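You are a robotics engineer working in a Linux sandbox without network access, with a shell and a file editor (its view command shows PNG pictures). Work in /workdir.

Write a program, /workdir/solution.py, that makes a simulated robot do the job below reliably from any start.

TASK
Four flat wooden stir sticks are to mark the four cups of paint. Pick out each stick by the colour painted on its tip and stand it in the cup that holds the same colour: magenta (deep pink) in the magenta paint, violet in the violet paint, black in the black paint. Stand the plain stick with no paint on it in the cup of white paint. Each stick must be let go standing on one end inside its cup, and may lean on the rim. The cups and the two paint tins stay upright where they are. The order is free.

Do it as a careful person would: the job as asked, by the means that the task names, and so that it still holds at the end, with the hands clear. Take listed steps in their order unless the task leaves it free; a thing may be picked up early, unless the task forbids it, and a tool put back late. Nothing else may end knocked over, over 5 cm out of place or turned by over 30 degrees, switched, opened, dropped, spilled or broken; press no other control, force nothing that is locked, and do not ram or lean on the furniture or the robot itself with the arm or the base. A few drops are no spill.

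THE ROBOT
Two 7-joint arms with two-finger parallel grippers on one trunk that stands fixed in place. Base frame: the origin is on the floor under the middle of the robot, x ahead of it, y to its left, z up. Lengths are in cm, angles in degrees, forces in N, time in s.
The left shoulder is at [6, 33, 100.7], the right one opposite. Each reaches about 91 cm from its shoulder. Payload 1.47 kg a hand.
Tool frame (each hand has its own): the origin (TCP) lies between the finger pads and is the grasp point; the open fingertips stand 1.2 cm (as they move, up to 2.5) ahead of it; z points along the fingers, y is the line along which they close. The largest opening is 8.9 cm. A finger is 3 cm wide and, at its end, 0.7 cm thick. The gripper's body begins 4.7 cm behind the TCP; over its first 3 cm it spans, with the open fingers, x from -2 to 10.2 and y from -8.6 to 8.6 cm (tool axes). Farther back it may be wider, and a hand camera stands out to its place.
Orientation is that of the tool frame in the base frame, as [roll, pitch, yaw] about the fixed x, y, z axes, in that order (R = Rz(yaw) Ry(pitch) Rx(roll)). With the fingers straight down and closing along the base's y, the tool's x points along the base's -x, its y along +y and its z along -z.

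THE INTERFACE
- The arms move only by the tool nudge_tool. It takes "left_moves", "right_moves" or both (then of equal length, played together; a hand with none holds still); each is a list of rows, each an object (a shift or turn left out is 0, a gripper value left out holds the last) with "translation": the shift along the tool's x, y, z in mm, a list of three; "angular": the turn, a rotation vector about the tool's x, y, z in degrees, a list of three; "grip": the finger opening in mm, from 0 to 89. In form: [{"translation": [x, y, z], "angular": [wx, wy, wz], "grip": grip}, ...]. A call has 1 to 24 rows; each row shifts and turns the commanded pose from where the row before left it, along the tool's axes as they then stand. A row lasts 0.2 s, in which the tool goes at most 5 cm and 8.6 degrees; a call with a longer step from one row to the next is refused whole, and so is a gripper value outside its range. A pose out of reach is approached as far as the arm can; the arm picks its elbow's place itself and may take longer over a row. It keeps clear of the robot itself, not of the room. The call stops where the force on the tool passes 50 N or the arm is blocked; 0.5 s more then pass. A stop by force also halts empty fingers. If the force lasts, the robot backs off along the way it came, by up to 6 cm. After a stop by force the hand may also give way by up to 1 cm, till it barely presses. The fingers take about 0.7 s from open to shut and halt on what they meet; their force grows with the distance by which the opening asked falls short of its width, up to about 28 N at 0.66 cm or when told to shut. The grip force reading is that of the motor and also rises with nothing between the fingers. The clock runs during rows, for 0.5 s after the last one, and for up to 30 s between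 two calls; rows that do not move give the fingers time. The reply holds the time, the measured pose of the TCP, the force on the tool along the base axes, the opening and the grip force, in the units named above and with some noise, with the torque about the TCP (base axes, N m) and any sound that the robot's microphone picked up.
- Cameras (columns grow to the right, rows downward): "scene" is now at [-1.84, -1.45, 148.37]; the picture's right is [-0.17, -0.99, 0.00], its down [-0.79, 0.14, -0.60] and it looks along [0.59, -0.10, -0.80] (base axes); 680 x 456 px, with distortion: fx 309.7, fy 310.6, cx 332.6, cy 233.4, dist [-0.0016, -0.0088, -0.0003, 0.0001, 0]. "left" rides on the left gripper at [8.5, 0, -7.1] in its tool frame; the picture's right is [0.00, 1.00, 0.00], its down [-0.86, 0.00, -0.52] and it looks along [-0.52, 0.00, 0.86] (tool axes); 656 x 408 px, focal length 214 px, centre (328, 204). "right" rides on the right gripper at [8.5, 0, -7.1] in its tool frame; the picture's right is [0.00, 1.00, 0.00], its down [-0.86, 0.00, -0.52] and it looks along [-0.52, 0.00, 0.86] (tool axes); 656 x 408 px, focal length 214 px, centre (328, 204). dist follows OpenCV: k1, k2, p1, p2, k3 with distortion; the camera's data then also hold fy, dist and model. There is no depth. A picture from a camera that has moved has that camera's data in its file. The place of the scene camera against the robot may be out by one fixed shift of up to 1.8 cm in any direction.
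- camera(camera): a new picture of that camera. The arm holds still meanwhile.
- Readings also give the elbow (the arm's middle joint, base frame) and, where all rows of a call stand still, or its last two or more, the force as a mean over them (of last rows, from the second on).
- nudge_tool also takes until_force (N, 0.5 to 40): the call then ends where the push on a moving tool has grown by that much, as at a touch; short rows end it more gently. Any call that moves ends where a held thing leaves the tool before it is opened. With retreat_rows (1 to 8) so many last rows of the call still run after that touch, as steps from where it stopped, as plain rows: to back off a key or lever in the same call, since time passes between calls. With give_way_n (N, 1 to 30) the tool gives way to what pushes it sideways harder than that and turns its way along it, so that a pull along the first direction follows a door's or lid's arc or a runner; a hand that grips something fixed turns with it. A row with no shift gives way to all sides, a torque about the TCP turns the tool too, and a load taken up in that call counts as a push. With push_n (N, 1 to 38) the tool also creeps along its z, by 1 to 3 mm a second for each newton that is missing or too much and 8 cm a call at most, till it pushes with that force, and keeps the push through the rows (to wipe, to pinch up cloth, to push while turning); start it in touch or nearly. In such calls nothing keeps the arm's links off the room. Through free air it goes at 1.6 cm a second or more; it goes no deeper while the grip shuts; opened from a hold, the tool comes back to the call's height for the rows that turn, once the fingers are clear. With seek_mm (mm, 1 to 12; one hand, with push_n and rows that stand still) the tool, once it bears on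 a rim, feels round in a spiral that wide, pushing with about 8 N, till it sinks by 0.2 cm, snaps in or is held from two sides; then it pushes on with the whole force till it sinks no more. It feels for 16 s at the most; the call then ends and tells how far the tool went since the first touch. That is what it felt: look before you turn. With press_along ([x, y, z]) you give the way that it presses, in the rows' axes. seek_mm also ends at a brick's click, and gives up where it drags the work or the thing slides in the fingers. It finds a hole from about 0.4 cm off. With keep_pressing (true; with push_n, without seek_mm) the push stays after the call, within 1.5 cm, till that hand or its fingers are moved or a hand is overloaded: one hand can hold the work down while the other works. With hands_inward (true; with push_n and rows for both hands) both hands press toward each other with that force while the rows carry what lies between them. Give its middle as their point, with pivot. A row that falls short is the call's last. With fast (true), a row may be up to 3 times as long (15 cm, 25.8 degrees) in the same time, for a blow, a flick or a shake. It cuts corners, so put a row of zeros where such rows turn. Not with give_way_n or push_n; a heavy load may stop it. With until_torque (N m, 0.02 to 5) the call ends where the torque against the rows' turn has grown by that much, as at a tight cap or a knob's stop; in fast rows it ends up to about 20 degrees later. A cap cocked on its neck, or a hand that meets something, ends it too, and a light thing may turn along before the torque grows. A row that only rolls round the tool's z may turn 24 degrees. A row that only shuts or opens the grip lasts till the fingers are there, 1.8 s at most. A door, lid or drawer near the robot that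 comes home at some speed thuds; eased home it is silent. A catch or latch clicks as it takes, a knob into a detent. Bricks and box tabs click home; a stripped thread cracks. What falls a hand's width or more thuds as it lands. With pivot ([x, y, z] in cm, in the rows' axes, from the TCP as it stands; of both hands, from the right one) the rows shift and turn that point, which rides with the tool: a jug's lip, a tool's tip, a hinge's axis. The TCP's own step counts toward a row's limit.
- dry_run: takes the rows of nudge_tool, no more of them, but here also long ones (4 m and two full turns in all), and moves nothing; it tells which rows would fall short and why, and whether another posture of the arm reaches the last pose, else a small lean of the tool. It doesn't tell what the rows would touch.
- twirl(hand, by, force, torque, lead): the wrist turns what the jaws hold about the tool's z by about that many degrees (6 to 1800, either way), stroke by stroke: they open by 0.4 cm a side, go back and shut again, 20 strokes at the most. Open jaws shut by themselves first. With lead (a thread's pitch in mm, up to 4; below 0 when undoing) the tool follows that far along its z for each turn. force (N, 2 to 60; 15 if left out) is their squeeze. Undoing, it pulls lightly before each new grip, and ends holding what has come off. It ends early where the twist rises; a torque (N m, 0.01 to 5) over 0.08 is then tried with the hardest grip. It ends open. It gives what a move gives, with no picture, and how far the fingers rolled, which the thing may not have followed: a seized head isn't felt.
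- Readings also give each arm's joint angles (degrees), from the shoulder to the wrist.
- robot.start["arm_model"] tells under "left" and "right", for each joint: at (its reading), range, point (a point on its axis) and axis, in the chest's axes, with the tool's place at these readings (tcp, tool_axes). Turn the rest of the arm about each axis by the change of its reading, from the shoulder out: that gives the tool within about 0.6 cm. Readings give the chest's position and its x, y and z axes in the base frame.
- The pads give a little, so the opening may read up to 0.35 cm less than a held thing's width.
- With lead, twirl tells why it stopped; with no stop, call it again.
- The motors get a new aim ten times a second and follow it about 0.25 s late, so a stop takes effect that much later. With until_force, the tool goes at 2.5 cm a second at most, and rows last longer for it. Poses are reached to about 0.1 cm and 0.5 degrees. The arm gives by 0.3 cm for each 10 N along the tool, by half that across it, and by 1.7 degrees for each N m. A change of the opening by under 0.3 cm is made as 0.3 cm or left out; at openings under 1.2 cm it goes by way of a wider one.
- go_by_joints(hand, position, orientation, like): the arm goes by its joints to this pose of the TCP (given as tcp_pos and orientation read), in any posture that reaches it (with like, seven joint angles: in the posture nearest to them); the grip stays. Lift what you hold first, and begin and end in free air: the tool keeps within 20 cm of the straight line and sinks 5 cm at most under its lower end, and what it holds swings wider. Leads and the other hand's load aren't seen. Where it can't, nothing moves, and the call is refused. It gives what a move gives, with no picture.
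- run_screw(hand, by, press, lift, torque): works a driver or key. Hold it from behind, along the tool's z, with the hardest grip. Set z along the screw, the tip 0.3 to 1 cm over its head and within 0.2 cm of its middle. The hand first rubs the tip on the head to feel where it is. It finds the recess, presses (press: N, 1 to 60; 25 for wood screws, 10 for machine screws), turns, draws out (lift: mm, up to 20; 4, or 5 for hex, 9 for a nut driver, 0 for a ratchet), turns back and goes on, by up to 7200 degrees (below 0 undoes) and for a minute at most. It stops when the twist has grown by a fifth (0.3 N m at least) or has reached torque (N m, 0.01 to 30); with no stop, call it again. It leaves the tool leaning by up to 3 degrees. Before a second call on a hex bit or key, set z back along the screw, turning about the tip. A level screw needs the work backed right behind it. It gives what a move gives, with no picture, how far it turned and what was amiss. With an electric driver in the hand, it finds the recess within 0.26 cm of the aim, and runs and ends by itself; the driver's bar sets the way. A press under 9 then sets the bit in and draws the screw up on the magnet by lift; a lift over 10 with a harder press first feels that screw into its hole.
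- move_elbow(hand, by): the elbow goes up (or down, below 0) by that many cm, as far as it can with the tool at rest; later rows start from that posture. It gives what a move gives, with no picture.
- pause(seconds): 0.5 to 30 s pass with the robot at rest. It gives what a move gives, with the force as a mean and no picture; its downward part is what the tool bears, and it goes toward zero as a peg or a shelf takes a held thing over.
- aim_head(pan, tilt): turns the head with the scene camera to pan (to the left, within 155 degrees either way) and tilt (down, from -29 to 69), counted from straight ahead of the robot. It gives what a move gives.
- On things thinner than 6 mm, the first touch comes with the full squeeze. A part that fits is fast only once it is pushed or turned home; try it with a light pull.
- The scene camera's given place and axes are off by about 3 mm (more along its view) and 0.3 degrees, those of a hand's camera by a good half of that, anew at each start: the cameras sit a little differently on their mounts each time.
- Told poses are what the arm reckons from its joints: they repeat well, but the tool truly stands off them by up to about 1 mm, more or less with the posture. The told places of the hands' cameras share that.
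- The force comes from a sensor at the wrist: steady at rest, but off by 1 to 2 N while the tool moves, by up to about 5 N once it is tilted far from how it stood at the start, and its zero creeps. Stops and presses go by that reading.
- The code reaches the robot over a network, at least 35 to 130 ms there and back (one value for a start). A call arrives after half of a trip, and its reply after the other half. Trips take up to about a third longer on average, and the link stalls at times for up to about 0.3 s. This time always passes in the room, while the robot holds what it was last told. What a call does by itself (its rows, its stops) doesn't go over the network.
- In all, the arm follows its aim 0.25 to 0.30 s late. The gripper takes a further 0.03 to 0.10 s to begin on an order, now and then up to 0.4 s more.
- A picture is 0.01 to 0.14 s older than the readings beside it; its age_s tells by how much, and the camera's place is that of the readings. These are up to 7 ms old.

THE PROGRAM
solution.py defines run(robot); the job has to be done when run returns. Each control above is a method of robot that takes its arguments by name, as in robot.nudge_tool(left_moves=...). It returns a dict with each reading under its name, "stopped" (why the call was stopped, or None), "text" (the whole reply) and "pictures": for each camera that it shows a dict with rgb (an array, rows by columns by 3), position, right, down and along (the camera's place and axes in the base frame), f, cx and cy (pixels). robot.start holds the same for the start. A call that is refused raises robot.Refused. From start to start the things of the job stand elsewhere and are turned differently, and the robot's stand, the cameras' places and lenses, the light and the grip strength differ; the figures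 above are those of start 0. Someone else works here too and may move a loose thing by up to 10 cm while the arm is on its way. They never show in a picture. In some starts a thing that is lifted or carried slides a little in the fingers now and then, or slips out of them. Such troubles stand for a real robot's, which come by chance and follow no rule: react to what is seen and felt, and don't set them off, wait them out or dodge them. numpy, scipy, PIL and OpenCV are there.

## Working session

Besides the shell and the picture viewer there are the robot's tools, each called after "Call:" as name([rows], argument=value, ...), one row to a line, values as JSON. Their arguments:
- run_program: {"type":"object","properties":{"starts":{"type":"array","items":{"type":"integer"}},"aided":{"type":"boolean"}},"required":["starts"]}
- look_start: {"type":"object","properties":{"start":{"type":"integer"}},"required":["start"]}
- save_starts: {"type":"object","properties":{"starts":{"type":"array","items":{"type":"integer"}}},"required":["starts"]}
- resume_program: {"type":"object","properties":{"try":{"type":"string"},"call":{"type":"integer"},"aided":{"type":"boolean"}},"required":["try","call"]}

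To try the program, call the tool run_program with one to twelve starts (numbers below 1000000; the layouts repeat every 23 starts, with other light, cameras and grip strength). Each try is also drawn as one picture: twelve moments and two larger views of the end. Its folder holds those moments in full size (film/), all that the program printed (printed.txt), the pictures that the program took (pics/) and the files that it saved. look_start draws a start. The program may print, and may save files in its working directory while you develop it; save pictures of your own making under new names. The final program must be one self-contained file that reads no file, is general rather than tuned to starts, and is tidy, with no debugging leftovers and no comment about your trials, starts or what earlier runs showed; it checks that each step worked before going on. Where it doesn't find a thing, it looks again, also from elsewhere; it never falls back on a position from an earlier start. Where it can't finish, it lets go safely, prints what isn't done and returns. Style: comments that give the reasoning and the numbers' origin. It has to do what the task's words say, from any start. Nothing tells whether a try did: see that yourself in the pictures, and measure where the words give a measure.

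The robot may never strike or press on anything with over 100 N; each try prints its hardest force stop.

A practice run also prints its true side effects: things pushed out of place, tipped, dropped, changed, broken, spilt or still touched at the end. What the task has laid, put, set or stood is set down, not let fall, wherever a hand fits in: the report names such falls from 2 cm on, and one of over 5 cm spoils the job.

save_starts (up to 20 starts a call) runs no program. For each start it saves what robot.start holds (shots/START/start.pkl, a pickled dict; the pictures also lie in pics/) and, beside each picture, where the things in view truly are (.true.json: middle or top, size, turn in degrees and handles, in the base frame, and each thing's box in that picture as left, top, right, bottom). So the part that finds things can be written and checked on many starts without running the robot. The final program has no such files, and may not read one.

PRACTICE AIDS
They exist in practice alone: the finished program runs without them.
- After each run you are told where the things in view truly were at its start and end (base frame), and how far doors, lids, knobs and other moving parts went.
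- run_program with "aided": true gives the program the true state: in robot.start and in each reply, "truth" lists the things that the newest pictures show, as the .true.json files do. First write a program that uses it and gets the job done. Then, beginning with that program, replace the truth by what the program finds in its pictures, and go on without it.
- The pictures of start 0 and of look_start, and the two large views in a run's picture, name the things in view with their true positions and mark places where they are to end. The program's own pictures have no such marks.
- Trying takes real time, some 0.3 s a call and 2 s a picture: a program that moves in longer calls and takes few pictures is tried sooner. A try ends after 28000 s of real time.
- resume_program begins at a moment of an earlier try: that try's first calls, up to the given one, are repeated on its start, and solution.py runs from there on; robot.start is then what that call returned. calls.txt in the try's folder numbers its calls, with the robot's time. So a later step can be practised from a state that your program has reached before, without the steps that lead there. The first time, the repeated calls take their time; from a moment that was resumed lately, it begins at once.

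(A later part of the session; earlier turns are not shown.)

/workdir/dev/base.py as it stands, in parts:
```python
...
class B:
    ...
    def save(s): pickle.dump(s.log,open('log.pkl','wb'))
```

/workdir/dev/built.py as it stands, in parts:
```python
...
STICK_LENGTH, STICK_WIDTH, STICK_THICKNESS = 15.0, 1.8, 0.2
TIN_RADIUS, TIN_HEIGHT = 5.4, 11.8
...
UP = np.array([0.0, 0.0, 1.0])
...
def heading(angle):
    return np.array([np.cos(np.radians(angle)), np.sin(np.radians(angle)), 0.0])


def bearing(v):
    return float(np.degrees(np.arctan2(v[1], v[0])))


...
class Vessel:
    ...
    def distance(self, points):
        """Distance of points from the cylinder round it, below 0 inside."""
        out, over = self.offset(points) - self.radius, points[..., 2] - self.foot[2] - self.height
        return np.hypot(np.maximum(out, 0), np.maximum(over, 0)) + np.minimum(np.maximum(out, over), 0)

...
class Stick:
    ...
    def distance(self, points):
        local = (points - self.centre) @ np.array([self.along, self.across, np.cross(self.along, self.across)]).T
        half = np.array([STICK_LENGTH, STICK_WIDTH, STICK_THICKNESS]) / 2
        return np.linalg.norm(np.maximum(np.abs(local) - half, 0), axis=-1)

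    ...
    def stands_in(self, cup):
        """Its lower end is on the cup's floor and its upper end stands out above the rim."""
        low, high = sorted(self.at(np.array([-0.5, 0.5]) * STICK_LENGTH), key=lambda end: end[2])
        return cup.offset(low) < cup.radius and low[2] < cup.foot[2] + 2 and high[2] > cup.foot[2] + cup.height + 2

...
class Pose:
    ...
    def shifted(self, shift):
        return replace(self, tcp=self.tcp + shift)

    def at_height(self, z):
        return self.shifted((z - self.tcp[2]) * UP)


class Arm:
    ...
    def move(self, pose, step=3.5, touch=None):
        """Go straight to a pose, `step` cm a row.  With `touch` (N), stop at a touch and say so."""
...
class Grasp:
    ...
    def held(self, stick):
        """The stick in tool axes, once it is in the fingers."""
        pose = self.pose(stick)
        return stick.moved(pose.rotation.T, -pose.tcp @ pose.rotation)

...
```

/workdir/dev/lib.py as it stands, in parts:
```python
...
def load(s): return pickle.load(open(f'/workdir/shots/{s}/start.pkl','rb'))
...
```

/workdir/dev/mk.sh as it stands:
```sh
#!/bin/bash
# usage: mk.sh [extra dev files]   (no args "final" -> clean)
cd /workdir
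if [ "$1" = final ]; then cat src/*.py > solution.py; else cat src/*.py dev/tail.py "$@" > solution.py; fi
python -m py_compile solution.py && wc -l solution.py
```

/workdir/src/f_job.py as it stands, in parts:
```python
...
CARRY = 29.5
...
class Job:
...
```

View /workdir/runs/019_start92/film.png

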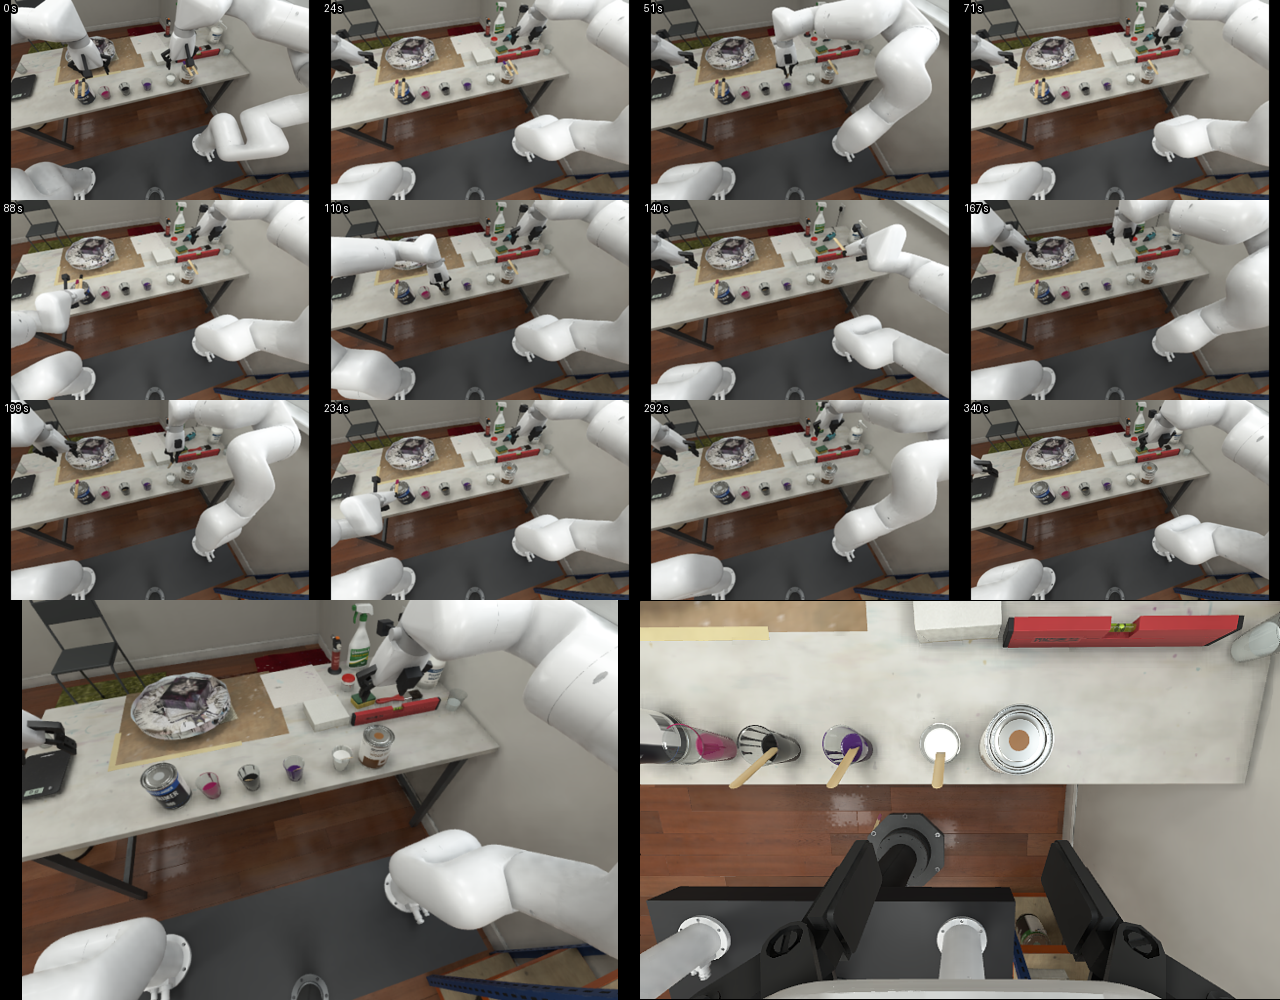

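```bash
cd /workdir; awk '{printf "%s:%s:%s  ", $1,$2,substr($4,1,3)} END{print ""}' runs/019_start92/calls.txt; ls runs/019_start92/pics | grep png | tr '\n' ' '; echo; grep -h "held thing" runs/*/printed.txt | cut -c1-90 | sort | uniq -c | sort -rn | head -30
```

```text
1:3.8:go_  2:7.2:go_  3:9.1:nud  4:9.2:cam  5:11.2:nud  6:11.2:cam  7:13.4:nud  8:13.5:cam  9:15.7:nud  10:15.8:cam  11:24.5:dry  12:24.7:dry  13:25.9:nud  14:27.2:nud  15:27.3:cam  16:33.8:nud  17:33.9:cam  18:35.3:nud  19:36.9:nud  20:38.0:nud  21:39.2:nud  22:41.0:nud  23:41.2:dry  24:44.3:nud  25:44.4:cam  26:47.7:nud  27:47.8:cam  28:51.1:nud  29:51.2:cam  30:54.6:nud  31:59.2:nud  32:60.0:nud  33:62.7:nud  34:62.7:cam  35:63.8:nud  36:65.1:nud  37:66.5:nud  38:66.5:cam  39:67.9:nud  40:68.0:cam  41:69.0:nud  42:70.7:nud  43:71.6:go_  44:72.8:nud  45:73.4:dry  46:73.6:dry  47:74.8:nud  48:76.2:nud  49:76.3:cam  50:82.7:nud  51:82.8:cam  52:84.4:nud  53:86.2:nud  54:87.3:nud  55:88.5:nud  56:90.3:nud  57:90.5:dry  58:93.2:nud  59:93.2:cam  60:96.5:nud  61:96.6:cam  62:99.7:nud  63:99.8:cam  64:103.3:nud  65:108.7:nud  66:109.8:nud  67:110.7:nud  68:113.1:nud  69:113.1:cam  70:114.4:nud  71:115.8:nud  72:117.1:nud  73:117.2:cam  74:118.5:nud  75:118.6:cam  76:119.5:nud  77:121.3:nud  78:122.2:go_  79:123.3:nud  80:123.8:dry  81:124.0:dry  82:125.2:nud  83:126.6:nud  84:126.6:cam  85:132.8:nud  86:132.8:cam  87:134.4:nud  88:136.0:nud  89:137.1:nud  90:138.3:nud  91:140.1:nud  92:140.3:dry  93:142.8:nud  94:142.8:cam  95:146.1:nud  96:146.2:cam  97:149.3:nud  98:149.3:cam  99:152.8:nud  100:154.5:nud  101:156.4:nud  102:158.0:nud  103:158.8:go_  104:160.2:nud  105:162.7:nud  106:162.8:cam  107:164.8:nud  108:164.8:cam  109:166.6:nud  110:166.7:cam  111:169.0:nud  112:169.1:cam  113:176.1:dry  114:176.3:dry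  115:177.7:nud  116:180.2:nud  117:180.2:cam  118:187.0:nud  119:187.1:cam  120:188.6:nud  121:190.2:nud  122:191.3:nud  123:192.5:nud  124:194.3:nud  125:194.5:dry  126:195.8:nud  127:195.9:cam  128:199.2:nud  129:199.3:cam  130:202.5:nud  131:202.6:cam  132:206.1:nud  133:210.5:nud  134:211.3:nud  135:213.9:nud  136:214.0:cam  137:215.0:nud  138:216.4:nud  139:217.7:nud  140:217.8:cam  141:219.2:nud  142:219.2:cam  143:220.1:nud  144:221.7:nud  145:222.6:go_  146:223.8:nud  147:224.3:dry  148:224.5:dry  149:225.7:nud  150:227.1:nud  151:227.2:cam  152:233.7:nud  153:233.7:cam  154:235.2:nud  155:237.0:nud  156:238.2:nud  157:239.3:nud  158:241.0:nud  159:241.8:nud  160:243.3:nud  161:244.1:go_  162:245.6:nud  163:247.2:nud  164:247.2:cam  165:249.2:nud  166:249.3:cam  167:251.9:nud  168:251.9:cam  169:254.1:nud  170:254.2:cam  171:261.1:dry  172:261.4:dry  173:262.5:nud  174:264.1:nud  175:264.1:cam  176:270.6:nud  177:270.6:cam  178:272.1:nud  179:273.7:nud  180:274.7:nud  181:275.9:nud  182:277.1:nud  183:278.3:nud  184:279.6:nud  185:280.4:go_  186:281.8:nud  187:284.1:nud  188:284.1:cam  189:286.1:nud  190:286.4:cam  191:289.3:nud  192:289.4:cam  193:292.3:nud  194:292.4:cam  195:302.1:nud  196:302.2:cam  197:304.2:nud  198:304.2:cam  199:306.4:nud  200:306.5:cam  201:308.7:nud  202:308.7:cam  203:318.1:nud  204:318.1:cam  205:320.1:nud  206:320.2:cam  207:322.0:nud  208:322.0:cam  209:324.2:nud  210:324.3:cam  211:332.8:nud  212:332.8:cam  213:334.8:nud  214:334.9:cam  215:337.9:nud  216:337.9:cam  217:340.1:nud  218:340.2:cam  
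000_left.png 000_right.png 000_scene.png 005_left.png 007_left.png 010_right.png 012_right.png 018_right.png 021_right.png 031_right.png 033_right.png 036_right.png 042_right.png 047_right.png 049_right.png 060_left.png 063_left.png 072_left.png 075_left.png 077_left.png 085_left.png 090_left.png 092_left.png 102_right.png 105_right.png 114_right.png 116_right.png 119_right.png 128_left.png 130_left.png 133_right.png 135_right.png 141_right.png 144_right.png 152_right.png 155_right.png 157_right.png 163_right.png 167_right.png 169_right.png 179_left.png 182_left.png 194_left.png 196_left.png 198_right.png 200_right.png 206_left.png 208_left.png 220_left.png 222_left.png 224_right.png 227_right.png 229_left.png 231_left.png 233_right.png 236_right.png 238_left.png 240_left.png 242_right.png 244_right.png 247_left.png 249_left.png 251_right.png 253_right.png 
      6 Looking again: stopped in row 3 (left hand): the held thing left the tool; the commanded p
      4 STOP stopped in row 4 (left hand): the held thing left the tool; the commanded pose is now
      4 STOP stopped in row 3 (left hand): the held thing left the tool; the commanded pose is now
      4 Looking again: stopped in row 6 (left hand): the held thing left the tool; the commanded p
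      4    ! move stopped in row 3 (left hand): the held thing left the tool; the commanded pose i
      3 STOP stopped in row 3 (right hand): the held thing left the tool; the commanded pose is no
      2 While withdrawing: stopped in row 1 (left hand): the held thing left the tool; the command
      2 Looking again: stopped in row 5 (left hand): the held thing left the tool; the commanded p
      2 Looking again: stopped in row 4 (left hand): the held thing left the tool; the commanded p
      2    ! stand stopped in row 3 (left hand): the held thing left the tool; the commanded pose 
      1 STOP stopped in row 5 (left hand): the held thing left the tool; the commanded pose is now
      1 STOP stopped in row 4 (right hand): the held thing left the tool; the commanded pose is no
      1 Looking again: stopped in row 7 (right hand): the held thing left the tool; the commanded 
      1 Looking again: stopped in row 5 (right hand): the held thing left the tool; the commanded 
      1 Looking again: stopped in row 4 (right hand): the held thing left the tool; the commanded 
      1 @ stopped in row 2 (left hand): the held thing left the tool; the commanded pose is now th
      1 @ 0.15 True 90.59 90.68 90.73 stopped in row 1 (right hand): the held thing left the tool;
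      1    ! move stopped in row 6 (left hand): the held thing left the tool; the commanded pose i
      1    ! move stopped in row 5 (left hand): the held thing left the tool; the commanded pose i
      1    ! move stopped in row 4 (left hand): the held thing left the tool; the commanded pose i
      1    ! move stopped in row 2 (left hand): the held thing left the tool; the commanded pose i
      1    ! move stopped in row 1 (left hand): the held thing left the tool; the commanded pose i
```

```bash
cd /workdir; python - <<'EOF'
from PIL import Image
names=['179_left','182_left','206_left','208_left']
ims=[Image.open(f'runs/019_start92/pics/{n}.png') for n in names]
w,h=ims[0].size
o=Image.new('RGB',(2*w,2*h))
for i,im in enumerate(ims): o.paste(im,((i%2)*w,(i//2)*h))
o.save('dev/v92.png')
EOF
```

```text
(no output)
```

View /workdir/dev/v92.png

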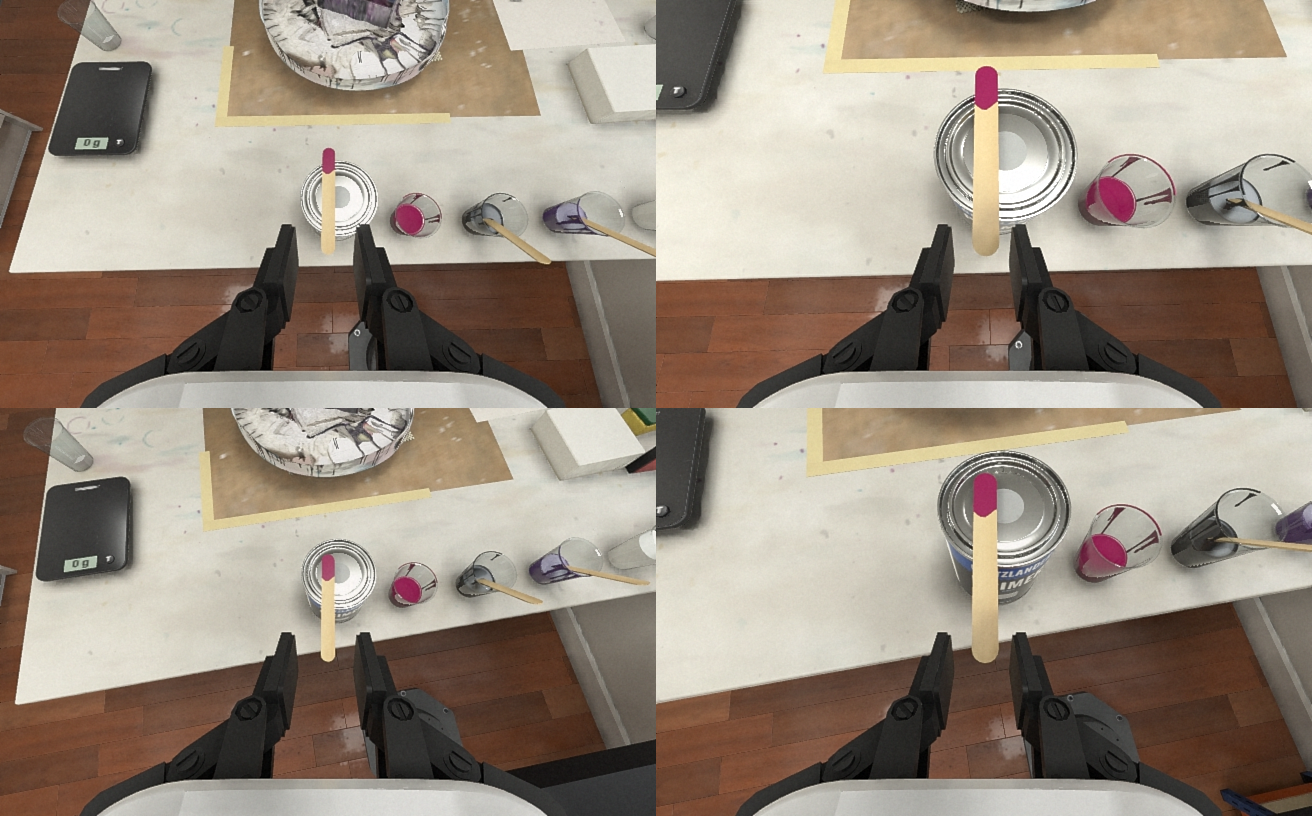

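```bash
cd /workdir; cat > dev/t_slips.py <<'EOF'
import glob, json, sys, re, numpy as np
for d in sorted(glob.glob('runs/01[4-9]_*')+glob.glob('runs/0[2-9]*')):
    t=open(d+'/printed.txt').read()
    msgs=[l for l in t.splitlines() if 'held thing' in l and l.startswith(('Looking','While'))]
    if not msgs: continue
    print(d, [re.search(r'row \d+ \(\w',m).group(0) for m in msgs])
    for f in sorted(glob.glob(d+'/pics/*_*.json')):
        if 'scene' in f or 'true' in f: continue
        j=json.load(open(f))
        p=np.array(j['position']); a=np.array(j['along']); r=np.array(j['right'])
        # close views before a pinch
        down=np.array(j['down'])
        z=0.86*a-0.52*down; x=-0.52*a-0.86*down
        tcp=p-8.5*x+7.1*z
        pitch=np.degrees(np.arcsin(-z[2]))
        if tcp[2]<96 and pitch<80:
            print('   ',f.split('/')[-1][:-5], tcp.round(1), 'az %.0f pitch %.0f'%(np.degrees(np.arctan2(r[1],r[0]))+90,pitch))
EOF
python dev/t_slips.py; cat dev/drop.py; cat dev/tail.py | head -70
```

```text
runs/015_start71 ['row 4 (l']
    021_left [43.2 37.3 90.9] az 0 pitch 46
    053_right [ 41.  -30.3  91.2] az -0 pitch 46
    085_right [ 41.2 -34.2  91.3] az -0 pitch 47
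    117_left [42.9 41.4 91.2] az -0 pitch 47
    148_left [57.3 26.7 81.5] az 140 pitch 58
    202_right [ 41.  -30.1  91.1] az -0 pitch 47
    240_left [43.2 38.7 91.1] az 11 pitch 46
    259_left [42.4 27.5 89.8] az -0 pitch 78
    447_left [38.7  6.1 89.3] az -0 pitch 66
runs/015_start72 ['row 3 (l']
    021_left [58.2 32.4 91.7] az 1 pitch 46
    053_right [ 55.6 -35.5  91.5] az -0 pitch 46
    115_left [58.  36.6 91.8] az 0 pitch 46
    172_right [ 56.  -39.5  91.6] az 0 pitch 46
    228_left [58.2 32.7 92. ] az -4 pitch 46
    249_left [49.2  2.8 90.7] az -0 pitch 76
    267_right [ 55.6 -39.1  91.5] az -5 pitch 46
    287_right [ 52.9 -25.9  90.1] az 0 pitch 78
    306_left [45.8 22.1 81.6] az -21 pitch 50
runs/016_start76 ['row 3 (l']
    021_left [43.  23.1 91.8] az 0 pitch 47
    082_left [43.5 19.  91.7] az 0 pitch 46
    201_right [ 41.2 -48.4  91.6] az 0 pitch 46
    221_right [ 39.8 -25.   90.3] az -0 pitch 78
    239_right [ 41.4 -52.5  91.7] az 0 pitch 46
runs/017_start15 ['row 3 (l', 'row 4 (r']
    021_right [ 39.1 -30.3  91.6] az -0 pitch 46
    125_left [40.7 37.4 91.6] az -0 pitch 47
    151_left [40.8 37.7 91.4] az -1 pitch 46
    172_left [39.1 10.3 90.2] az 0 pitch 77
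    190_left [40.5 41.6 91.4] az -0 pitch 46
    229_right [ 39.4 -34.4  91.7] az 0 pitch 46
    255_right [ 38.6 -33.9  91.6] az -4 pitch 47
runs/017_start19 ['row 6 (l']
    021_left [43.1 21.2 91.4] az -0 pitch 46
    043_left [34.6 -8.3 90.4] az -0 pitch 77
    064_right [ 41.1 -47.2  91.7] az 0 pitch 46
    085_right [ 37.4 -22.9  90.5] az -0 pitch 77
    105_left [42.9 25.  91.6] az -0 pitch 46
    134_left [43.5 21.6 91.5] az 22 pitch 46
    154_left [37.9  3.7 90.4] az 0 pitch 78
    173_right [ 41.2 -51.   91.7] az -0 pitch 46
    193_right [ 37.1 -34.1  90.3] az 0 pitch 78
runs/017_start22 ['row 6 (l']
    021_left [48.5 16.6 91.4] az -0 pitch 46
    044_left [ 42.3 -14.1  90.5] az 20 pitch 79
    064_right [ 46.1 -51.5  91.2] az -0 pitch 46
    087_right [ 42.4 -23.7  89.9] az 0 pitch 78
    106_left [48.2 20.4 91.3] az -0 pitch 46
    134_left [47.9 20.8 91.3] az 1 pitch 46
    154_left [37.8  2.6 90.5] az -0 pitch 78
    173_right [ 46.4 -55.5  91.2] az -0 pitch 46
    194_right [ 46.5 -40.4  90. ] az -0 pitch 78
runs/019_start103 ['row 5 (l']
    021_right [ 46.  -45.9  91.3] az -0 pitch 46
    044_right [ 48.3 -13.7  90. ] az 0 pitch 78
    064_left [48.4 21.9 91.4] az 1 pitch 46
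    086_left [43.7 -3.4 90.6] az 0 pitch 77
    106_right [ 46.3 -49.8  91.4] az 0 pitch 46
    127_right [ 39.9 -28.2  90. ] az -0 pitch 79
    146_left [48.  26.  91.2] az 0 pitch 46
    173_left [47.5 25.3 91.3] az 5 pitch 47
    194_left [39.8  8.8 90.4] az 0 pitch 78
runs/019_start92 ['row 7 (r', 'row 6 (l', 'row 4 (l']
    021_right [ 44.4 -40.9  91.4] az -0 pitch 46
    063_left [46.8 27.7 91.4] az 0 pitch 46
    105_right [ 44.5 -44.7  91.9] az -0 pitch 46
    182_left [46.6 32.  91.4] az -1 pitch 46
    208_left [42.4 34.  91.5] az -10 pitch 46
runs/019_start96 ['row 5 (r']
    021_right [ 46.2 -47.4  91.8] az -0 pitch 46
    051_right [ 46.  -47.   91.3] az 4 pitch 46
    093_left [48.5 20.7 91.5] az 0 pitch 47
    114_left [43.3 -5.8 90. ] az 0 pitch 78
    134_right [ 46.6 -51.6  91.9] az 1 pitch 46
    154_right [ 41.8 -30.4  90.2] az 0 pitch 78
    173_left [48.4 24.7 91.5] az -0 pitch 46
    193_left [39.5  7.1 90.3] az 0 pitch 79
runs/019_start97 ['row 3 (l', 'row 1 (l']
    021_right [ 41.  -54.5  91.6] az 0 pitch 46
    064_left [43.7 13.7 91.3] az -0 pitch 46
    086_left [35.3 -8.4 90. ] az -0 pitch 77
    106_right [ 41.2 -58.5  91.8] az -0 pitch 46
    126_right [ 37.5 -39.9  90.4] az -0 pitch 78
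    145_left [43.4 17.8 91.4] az -1 pitch 46
    169_left [43.2 17.9 91.2] az -2 pitch 47
    190_left [40.7  1.3 90.1] az 0 pitch 78


# ---- experiment: let go of each stick once, somewhere on the way
_pick=Job.pick
_dropped=set()
def _pick2(self,paint):
    _pick(self,paint)
    if paint in _dropped or paint not in DROP: return
    _dropped.add(paint)
    arm=self.arm
    rng=np.random.default_rng(int(abs(self.cups[paint].foot[1])*1000))
    f=rng.uniform(0,1)
    if rng.uniform()<P_LIFT:
        arm.move(self.source.shifted((3+14*f)*UP)); where='lift %.0f'%(3+14*f)
    else:
        az=self.setting_azimuth(arm,self.held); a=arm.pose
        b=setting_pose(self.held,self.cups[paint],az).shifted(STAND_OFF*heading(az)).at_height(self.table+CARRY)
        arm.move(Pose(a.tcp+f*(b.tcp-a.tcp),a.azimuth+f*wrap(b.azimuth-a.azimuth),a.pitch+f*(b.pitch-a.pitch))); where='carry %.2f'%f
    arm.grip(3.3)
    print('DROP',paint,where)
    raise Trouble('dropped on purpose')
Job.pick=_pick2
DROP=PAINTS; P_LIFT=0.6


# ======== development logging (not part of the final file)
import pickle as _pk, time as _time, traceback as _tb
np.set_printoptions(precision=2,suppress=True,linewidth=200)
LOG=[]; TRUTH={}
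NAME={'magenta':'magenta-tipped stir stick','violet':'violet-tipped stir stick','black':'black-tipped stir stick','white':'spare stir stick'}
def _sd(s): return '%s sc %.2f c %s yaw %.1f rise %.1f'%(s.paint,s.score,s.centre,bearing(s.along),np.degrees(np.arcsin(np.clip(s.along[2],-1,1))))
def _err(s,paint):
    t=TRUTH.get(NAME[paint])
    return '' if not t else ' ERR %s true yaw %s tilt %s'%(s.centre-t['centre'],t['yaw'],t['tilt'])
def _look(self):
    import sys
    rep=self.robot.camera(camera=self.hand); pic=rep['pictures'][self.hand]
    for t in rep.get('truth') or []: TRUTH[t['name']]=t
    f=sys._getframe(1)
    LOG.append(dict(tag=f.f_code.co_name,cam=self.hand,pic=pic,truth=rep.get('truth'),read={k:v for k,v in self.readings.items() if k not in('pictures','truth','text')}))
    return View(pic,self.tcp,self.rotation,self.opening)
Arm.look=_look
def _wrap(cls,name,after):
    old=getattr(cls,name)
    def new(self,*a,**k):
        try: r=old(self,*a,**k)
        except Trouble as e:
            print('   !',name,e,'pic',len(LOG)-1); raise
        after(self,r,*a,**k); return r
    setattr(cls,name,new)
def _mv(s,r,pose,step=3.5,touch=None):
    if VERBOSE or r or touch==1.0: print(f"   t={s.readings['t']} {s.hand} move step {step} touch {touch}->{r} at {s.tcp} err {s.tcp-pose.tcp} az {pose.azimuth:.0f} pitch {pose.pitch:.0f} q={np.round(s.readings[s.hand+'_joint angles']).astype(int)} el={s.readings[s.hand+'_elbow']} F={s.readings[s.hand+'_contact_force']} w={s.opening}")
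_wrap(Arm,'move',_mv)
_wrap(Job,'measure_stick',lambda s,r,p,v: print('  stick',len(LOG)-1,_sd(r),_err(r,p)))
def _h(s,r,v):
    w=s.held.moved(s.arm.rotation,s.arm.tcp); print('  held',len(LOG)-1,'tool',s.held.centre,'slant %.1f'%np.degrees(np.arctan(s.held.along[0]/s.held.along[2])),_sd(w),_err(w,w.paint))
_wrap(Job,'measure_held',_h)
def _c(s,r,p,v):
    t=TRUTH.get(f'cup of {p} paint'); print('  cup',len(LOG)-1,p,s.cups[p].foot,'' if not t else 'ERR %s'%(s.cups[p].foot[:2]-t['centre'][:2]))
_wrap(Job,'measure_cup',_c)
def _s(s,r):
    print('SURVEY',len(LOG)-1,'table %.1f'%s.table,'tins',*[t.foot[:2] for t in s.tins],'cups',*[(k,c.foot[:2],float(c.level)) for k,c in s.cups.items()],'placed',s.placed,'decoys',len(s.decoys))
    for p,k in s.sticks.items(): print('    ',_sd(k),_err(k,p))
_wrap(Job,'survey',_s)
_wrap(Job,'choose_grasp',lambda s,r,p: print('GRASP',p,r[0].hand,r[1]))
_wrap(Job,'setting_azimuth',lambda s,r,a,h: print('  azimuth',a.hand,r))
_wrap(Job,'stand',lambda s,r,p: print('STOOD',len(LOG)-1,_sd(s.sticks[p]),_err(s.sticks[p],p)))
_run=run
VERBOSE=False
def run(robot):
    t=_time.time()
    try: _run(robot)
    except Exception: print(_tb.format_exc())
    print('REAL %.0f s'%(_time.time()-t))
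    _pk.dump(LOG,open('log.pkl','wb')); print('\n'*3000)/workdir/dev/t_slips.py:15: RuntimeWarning: invalid value encountered in arcsin
  pitch=np.degrees(np.arcsin(-z[2]))
```

```bash
cd /workdir; grep -v '^$' runs/016_start76/printed.txt | cut -c1-200 | head -42; echo ......; grep -v '^$' runs/015_start71/printed.txt | grep -n -B6 -A8 "held thing" | cut -c1-170 | head -40; ls src; grep -n "def pick" -A26 src/f_job.py
```

```text
SURVEY 3 table 76.2 tins [ 50.  -49.8] [51.8 21.6] cups ('violet', array([ 46.2, -25.2]), 2.5) ('magenta', array([40.8,  8.4]), 3.0) ('black', array([44.4, -5.2]), 3.5) ('white', array([ 49.8, -35.6])
     magenta sc 0.72 c [51.47 23.24 88.2 ] yaw 0.7 rise 0.5  ERR [-0.23 -0.16  0.3 ] true yaw 0.0 tilt 0
     violet sc 0.86 c [ 49.67 -48.51  88.08] yaw 0.3 rise 0.1  ERR [-0.03  0.09  0.18] true yaw 0.0 tilt 0
     black sc 0.78 c [51.76 19.21 88.16] yaw -0.3 rise -0.2  ERR [-0.24 -0.19  0.26] true yaw 0.0 tilt 0
     white sc 0.86 c [ 49.91 -52.55  88.08] yaw -179.4 rise -0.3  ERR [-0.09  0.05  0.18] true yaw 0.0 tilt 0
FAULT swapped black magenta
  azimuth left 0
GRASP black left Grasp(end=-1, slant=46, inset=1.8, deep=True, opening=3.3)
  stick 4 black sc 0.77 c [51.42 23.21 88.21] yaw 0.4 rise 0.0  ERR [-0.58  3.81  0.31] true yaw 0.0 tilt 0
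  stick 5 black sc 0.89 c [51.62 23.18 87.58] yaw -0.0 rise 0.0  ERR [-0.38  3.78 -0.32] true yaw 0.0 tilt 0
  azimuth left 0
   ! measure_held the stick in the hand is the one for the magenta paint pic 6
   ! stand the stick in the hand is the one for the magenta paint pic 6
Looking again: the stick in the hand is the one for the magenta paint.
SURVEY 10 table 76.2 tins [ 50.  -49.8] [52. 21.] cups ('violet', array([ 46. , -25.2]), 2.5) ('magenta', array([41. ,  8.6]), 3.0) ('black', array([44.4, -5.2]), 3.5) ('white', array([ 49.8, -35.6]),
     violet sc 0.83 c [ 49.55 -48.47  88.12] yaw -0.1 rise -0.0  ERR [-0.15  0.13  0.22] true yaw 0.0 tilt 0
     white sc 0.82 c [ 49.9  -52.46  88.18] yaw 179.8 rise 0.3  ERR [-0.1   0.14  0.28] true yaw 0.0 tilt 0
     black sc 0.77 c [51.88 18.96 88.32] yaw 1.2 rise -0.8  ERR [-0.12 -0.44  0.42] true yaw 0.0 tilt 0
  azimuth left 0
  held 11 tool [5.58 0.15 6.84] slant 42.3 magenta sc 0.90 c [42.87  8.41 97.73] yaw -0.2 rise -60.9  ERR [-0.23 -0.19 -0.17] true yaw 0.0 tilt 61
  cup 11 magenta [40.6   8.2  76.15] ERR [-0.4 -0.3]
  held 12 tool [5.56 0.13 6.86] slant 42.0 magenta sc 0.92 c [42.67  8.31 91.5 ] yaw 0.3 rise -58.1  ERR [-0.23 -0.19 -0.2 ] true yaw 0.0 tilt 58
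  cup 12 magenta [40.6   8.3  76.15] ERR [-0.4 -0.2]
  cup 13 magenta [40.7   8.1  76.15] ERR [-0.3 -0.4]
   t=94.4 left move step 0.05 touch 1.0->True at [34.08  8.25 90.17] err [0.12 0.02 1.22] az 0 pitch 99 q=[ 18  -8  20 136  10  60  32] el=[5.92, 31.11, 130.41] F=[-0.5, -0.1, 0.1] w=1.8
   t=97.8 left move step 0.05 touch 1.0->True at [34.1   8.24 90.13] err [0.14 0.01 1.18] az 0 pitch 99 q=[ 18  -8  20 136  10  60  32] el=[6.01, 31.09, 130.39] F=[-0.5, 0.0, 0.1] w=1.8
  cup 14 magenta [40.8   8.3  76.15] ERR [-0.2 -0.2]
STOOD 16 magenta sc 0.77 c [38.23  8.23 82.3 ] yaw -0.8 rise -51.3  ERR [-0.37 -0.17 -0.1 ] true yaw -2.0 tilt 52
  azimuth left 0
GRASP black left Grasp(end=-1, slant=46, inset=1.8, deep=True, opening=3.3)
  stick 17 black sc 0.75 c [51.82 19.07 88.21] yaw 0.3 rise 0.0  ERR [-0.18 -0.33  0.31] true yaw 0.0 tilt 0
  stick 18 black sc 0.85 c [51.88 19.16 87.5 ] yaw -0.1 rise 0.0  ERR [-0.12 -0.24 -0.4 ] true yaw 0.0 tilt 0
  azimuth left 0
   ! measure_held the stick in the hand can't be made out pic 19
   ! stand the stick in the hand can't be made out pic 19
Looking again: the stick in the hand can't be made out.
SURVEY 23 table 76.2 tins [51.8 21.6] [ 50.  -50.2] cups ('violet', array([ 46.2, -25.2]), 2.5) ('magenta', array([41. ,  8.4]), 3.0) ('black', array([44.4, -5.2]), 3.5) ('white', array([ 49.8, -35.6]
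     violet sc 0.87 c [ 49.72 -48.47  88.11] yaw -0.2 rise -0.5  ERR [0.02 0.13 0.21] true yaw 0.0 tilt 0
     white sc 0.87 c [ 49.93 -52.54  88.12] yaw -179.5 rise -0.2  ERR [-0.07  0.06  0.22] true yaw 0.0 tilt 0
     magenta sc 0.75 c [38.45  8.41 82.64] yaw -2.3 rise -51.8  ERR [-0.15  0.01  0.24] true yaw -2.0 tilt 52
  azimuth left 0
   ! move stopped in row 3 (left hand): the held thing left the tool; the commanded pose is now the measured one pic 23
......
51-     magenta sc 0.88 c [51.36 40.59 87.29] yaw 11.7 rise -0.8  ERR [-0.24 -0.11 -0.61] true yaw 11.0 tilt 0
52-  azimuth left 0
53-GRASP black left Grasp(end=1, slant=58, inset=2.0, deep=False, opening=3.3)
54-  stick 28 black sc 0.66 c [52.87 30.26 75.77] yaw -40.2 rise 0.0  ERR [-0.13  0.06 -0.33] true yaw -40.0 tilt 180
55-  stick 29 black sc 0.82 c [53.14 30.48 75.55] yaw -40.1 rise 0.0  ERR [ 0.14  0.28 -0.55] true yaw -40.0 tilt 180
56-   t=226.8 left move step 0.05 touch 3.0->True at [57.43 26.95 78.83] err [0.06 0.03 1.29] az 140 pitch 58 q=[  0  47  19  81 -26  86 166] el=[30.71, 31.5, 117.21] F=[
57:   ! move stopped in row 4 (left hand): the held thing left the tool; the commanded pose is now the measured one pic 29
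58:Looking again: stopped in row 4 (left hand): the held thing left the tool; the commanded pose is now the measured one.
59-SURVEY 45 table 75.8 tins [ 49.6 -31.8] [51.6 40.2] cups ('violet', array([49.4, -7.2]), 3.0) ('black', array([46.2,  6.4]), 3.5) ('magenta', array([49.2, 27.4]), 3.0)
60-     violet sc 0.83 c [ 49.31 -30.16  87.53] yaw -0.7 rise -0.4  ERR [-0.29  0.24 -0.37] true yaw 0.0 tilt 0
61-     white sc 0.53 c [ 48.54 -18.96  75.94] yaw -119.1 rise 0.3  ERR [-0.06  0.14 -0.16] true yaw 60.0 tilt 180
62-     magenta sc 0.88 c [51.35 40.54 87.33] yaw 11.4 rise -0.3  ERR [-0.25 -0.16 -0.57] true yaw 11.0 tilt 0
63-  azimuth right 0
64-GRASP violet right Grasp(end=-1, slant=46, inset=1.8, deep=True, opening=3.3)
65-  stick 46 violet sc 0.84 c [ 49.48 -30.19  87.55] yaw -0.4 rise 0.0  ERR [-0.12  0.21 -0.35] true yaw 0.0 tilt 0
66-  stick 47 violet sc 0.88 c [ 49.66 -30.22  87.6 ] yaw -0.6 rise 0.0  ERR [ 0.06  0.18 -0.3 ] true yaw 0.0 tilt 0
a_head.py
b_view.py
c_round.py
d_stick.py
e_arm.py
f_job.py
194:    def pick(self, paint):
195-        arm, grasp = self.choose_grasp(paint)
196-        self.arm = arm
197-        arm.grip(grasp.opening)
198-        arm.move(grasp.pose(self.sticks[paint].levelled()).at_height(self.table + CARRY))
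199-        above = arm.look()
200-        stick = self.measure_stick(paint, [*self.views, above])
201-        arm.feel_way(grasp.pose(stick).shifted(3 * UP))
202-        stick = self.measure_stick(paint, [above, arm.look()])
203-
204-        pose = grasp.pose(stick)
205-        arm.feel_way(pose.shifted(1.0 * UP))
206-        if grasp.deep:
207-            arm.move(pose, 0.2, touch=3.0)          # a touch on the tin's edge is deep enough too
208-        else:
209-            arm.move(pose.shifted(-0.8 * UP), 0.05, touch=3.0)
210-        arm.grip(0)
211-        if not arm.has_stick():
212-            arm.grip(grasp.opening)
213-            raise Trouble(f"the fingers missed the {paint} stick")
214-        self.held, self.source = grasp.held(self.sticks.pop(paint)), arm.pose
215-        arm.move(self.source.shifted(3 * UP), 1.0)
216-        arm.move(self.source.at_height(self.table + CARRY), 2.5)
217-
218-    def stand(self, paint):
219-        arm = self.arm
220-        azimuth = self.setting_azimuth(arm, self.held) if paint in self.cups else None
```

```bash
cd /workdir; cat dev/t_held4.py; grep -v '^$' runs/016_start76/printed.txt | cut -c1-160 | sed -n 42,50p; python - <<'EOF'
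import pickle, numpy as np
from PIL import Image
L=pickle.load(open('runs/016_start76/log.pkl','rb'))
for i in (18,19,20,21):
    e=L[i]
    t=[t for t in e['truth'] if 'black-tipped' in t['name']]
    print(i,e['tag'],e['cam'],e['read']['left_tcp_pos'],e['read']['left_orientation'],e['read']['left_width'],[(x['centre'],x['yaw'],x['tilt']) for x in t])
o=Image.new('RGB',(1312,408))
o.paste(Image.fromarray(L[11]['pic']['rgb']),(0,0)); o.paste(Image.fromarray(L[19]['pic']['rgb']),(656,0)); o.save('dev/v76.png')
EOF
```

```text
import sys; sys.path.insert(0,'/workdir/dev')
from t_held import *
def cases4():
    if os.path.exists('/tmp/held4.pkl'): return pickle.load(open('/tmp/held4.pkl','rb'))
    out=[]
    for pat in ('009_*','010_*','014_*','015_*','016_*'):
      for run,L in logs(pat):
        for line in open(f'/workdir/runs/{run}/printed.txt'):
            if line.startswith('GRASP'): paint=line.split()[1]; g=line[line.index('Grasp'):].strip()
            if line.startswith('  held') or "measure_held the stick in the hand can't" in line:
                i=int(line.split()[1] if line.startswith('  held') else line.split()[-1])
                if line.startswith('  held'): paint=re.search(r'slant [-\d.]+ (\w+)',line)[1]
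                t=[t for t in L[i]['truth'] if t['name']==NAME[paint]]
                if t and t[0]['centre'][2]>85 and t[0]['tilt']<90: out.append((run,i,paint,g,L[i],t[0]))
    pickle.dump(out,open('/tmp/held4.pkl','wb')); return out
E=[]
for c in cases4():
    J,v,R,tcp,tip,down=prep(c); J.sticks={}; J.placed=set()
    try: J.measure_held(v)
    except S.Trouble as e: print('TROUBLE',c[:3],e); continue
    w=J.held.moved(R,tcp); d=w.along*np.sign(-w.along[2]); e=w.centre+7.5*d-tip
    ang=np.degrees(np.arcsin(-d[2]))-c[5]['tilt']
    E.append([*e,ang,w.score])
    if np.abs(e).max()>0.7 or w.score<0.68: print(*c[:3],e,'%.1f sc %.2f'%(ang,w.score))
E=np.array(E); print(len(E),'mean',E.mean(0),'sd',E.std(0),'min',E.min(0),'max',E.max(0))
   ! move stopped in row 3 (left hand): the held thing left the tool; the commanded pose is now the measured one pic 23
   ! stand stopped in row 3 (left hand): the held thing left the tool; the commanded pose is now the measured one pic 23
Looking again: stopped in row 3 (left hand): the held thing left the tool; the commanded pose is now the measured one.
SURVEY 39 table 76.2 tins [51.8 21.6] [ 50.  -50.2] cups ('violet', array([ 46.2, -25. ]), 2.5) ('magenta', array([41. ,  8.6]), 3.0) ('black', array([44.4, -5.
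     violet sc 0.85 c [ 49.65 -48.48  88.08] yaw 0.6 rise 0.2  ERR [-0.05  0.12  0.18] true yaw 0.0 tilt 0
     white sc 0.86 c [ 49.95 -52.53  88.07] yaw -179.8 rise -0.2  ERR [-0.05  0.07  0.17] true yaw 0.0 tilt 0
     magenta sc 0.76 c [38.46  8.39 82.74] yaw -2.1 rise -51.2  ERR [-0.14 -0.01  0.34] true yaw -2.0 tilt 52
FAULT stick violet [-2.63 -3.33  0.  ]
  azimuth right 0
18 pick left [43.43, 19.09, 91.77] [179.6, -44.1, 0.6] 3.31 [([52.0, 19.4, 87.9], 0.0, 0)]
19 measure left [42.57, -5.27, 105.78] [179.8, 13.2, 0.1] 1.8 [([46.7, -5.3, 98.2], 0.0, 62)]
20 survey left [44.03, 15.19, 112.09] [179.8, -21.6, -0.2] 1.8 [([51.6, 15.2, 108.0], 0.0, 30)]
21 survey left [43.84, 38.99, 112.05] [-179.7, -22.3, 0.3] 1.8 [([51.5, 39.1, 108.0], 1.0, 29)]
```

View /workdir/dev/v76.png

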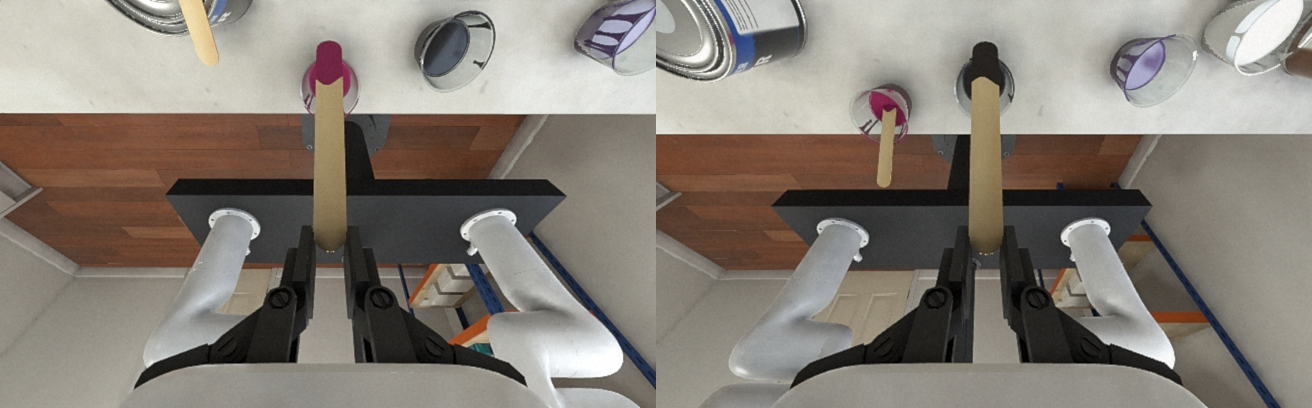

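```bash
cd /workdir; python - <<'EOF'
p='src/f_job.py'
s=open(p).read()
old='''        self.held, self.source = grasp.held(self.sticks.pop(paint)), arm.pose
        arm.move(self.source.shifted(3 * UP), 1.0)
        arm.move(self.source.at_height(self.table + CARRY), 2.5)
'''
new='''        self.held, self.source = grasp.held(self.sticks.pop(paint)), arm.pose
        self.lift(stick)

    def lift(self, stick):
        """Raise the stick from where it lay.

        The tins stand close to the table's edge.  A stick that hung out over a lid by more than
        its width is first drawn back along its length, so that it isn't raised over the floor.
        """
        arm, pose = self.arm, self.source.shifted(3 * UP)
        arm.move(pose, 1.0)
        way = heading(bearing(stick.along))
        for tin in self.tins:
            on_lid = tin.distance(stick.centre) < 1 and stick.centre[2] > self.table + TIN_HEIGHT - 1
            off_middle = (tin.foot - stick.centre) @ way
            if on_lid and abs(off_middle) > STICK_WIDTH:
                pose = pose.shifted(off_middle * way + UP)      # the fingertips reach 2 cm under the stick
                arm.move(pose, 1.0)
        arm.move(pose.at_height(self.table + CARRY), 2.5)
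'''
assert old in s
open(p,'w').write(s.replace(old,new))
EOF
cat > dev/resume.py <<'EOF'


# ---- experiment: begin in mid-job; what stands already counts as placed
_survey=Job.survey
def _survey2(self):
    first=self.table is None
    _survey(self)
    if first: self.placed={p for p,s in self.sticks.items() if s.stands_in(self.cups[p])}
Job.survey=_survey2
VERBOSE=True
EOF
dev/mk.sh dev/resume.py; timeout 500 python dev/t_held4.py 2>&1 | tail -8
```

```text
1129 solution.py
014_start54 6 violet [ 1.08 -0.2   0.86] -3.2 sc 0.76
015_start69 38 black [ 1.22 -0.07  0.55] -4.7 sc 0.74
342 mean [ 0.06  0.   -0.04 -0.11  0.87] sd [0.2  0.18 0.22 0.78 0.03] min [-0.59 -0.51 -0.62 -4.7   0.71] max [1.22 0.49 0.86 2.84 0.92]
```

Call:
resume_program(try="019_start92", call=162, aided=true)

```text
start 92: the program ran to its end; ended at 363 s after 78 calls; force stops 0; side effects: none; picture: runs/020_start92/film.png
truly, at the start (base frame, cm): magenta-tipped stir stick middle [55.0, 31.5, 87.9], turned 0.0 degrees; cup of magenta paint middle [53.3, 17.3, 79.6], turned 77.0 degrees; violet-tipped stir stick middle [53.0, -40.5, 87.9], turned 0.0 degrees; cup of violet paint middle [53.0, -11.7, 79.6], turned -134.0 degrees; black-tipped stir stick middle [55.3, 27.5, 87.9], turned 0.0 degrees; cup of black paint middle [53.0, 3.7, 79.6], turned 136.0 degrees; spare stir stick middle [53.3, -44.5, 87.9], turned 0.0 degrees; cup of white paint middle [53.2, -29.1, 79.6], turned 58.0 degrees; primer tin middle [55.3, 30.0, 81.9], turned -90.0 degrees; wood stain tin middle [53.3, -42.0, 81.9], turned -90.0 degrees
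truly, at the end (base frame, cm): magenta-tipped stir stick middle [50.9, 17.2, 82.4], turned -2.0 degrees; cup of magenta paint middle [53.3, 17.3, 79.6], turned 77.0 degrees; violet-tipped stir stick middle [50.6, -12.0, 82.4], turned 1.0 degrees; cup of violet paint middle [53.0, -11.7, 79.6], turned -134.0 degrees; black-tipped stir stick middle [50.6, 3.8, 82.4], turned -1.0 degrees; cup of black paint middle [53.0, 3.7, 79.6], turned 136.0 degrees; spare stir stick middle [50.7, -29.1, 82.5], turned 0.0 degrees; cup of white paint middle [53.2, -29.1, 79.6], turned 58.0 degrees; wood stain tin middle [53.3, -42.0, 81.9], turned -90.0 degrees; primer tin middle [55.3, 30.0, 81.9], turned -90.0 degrees
```

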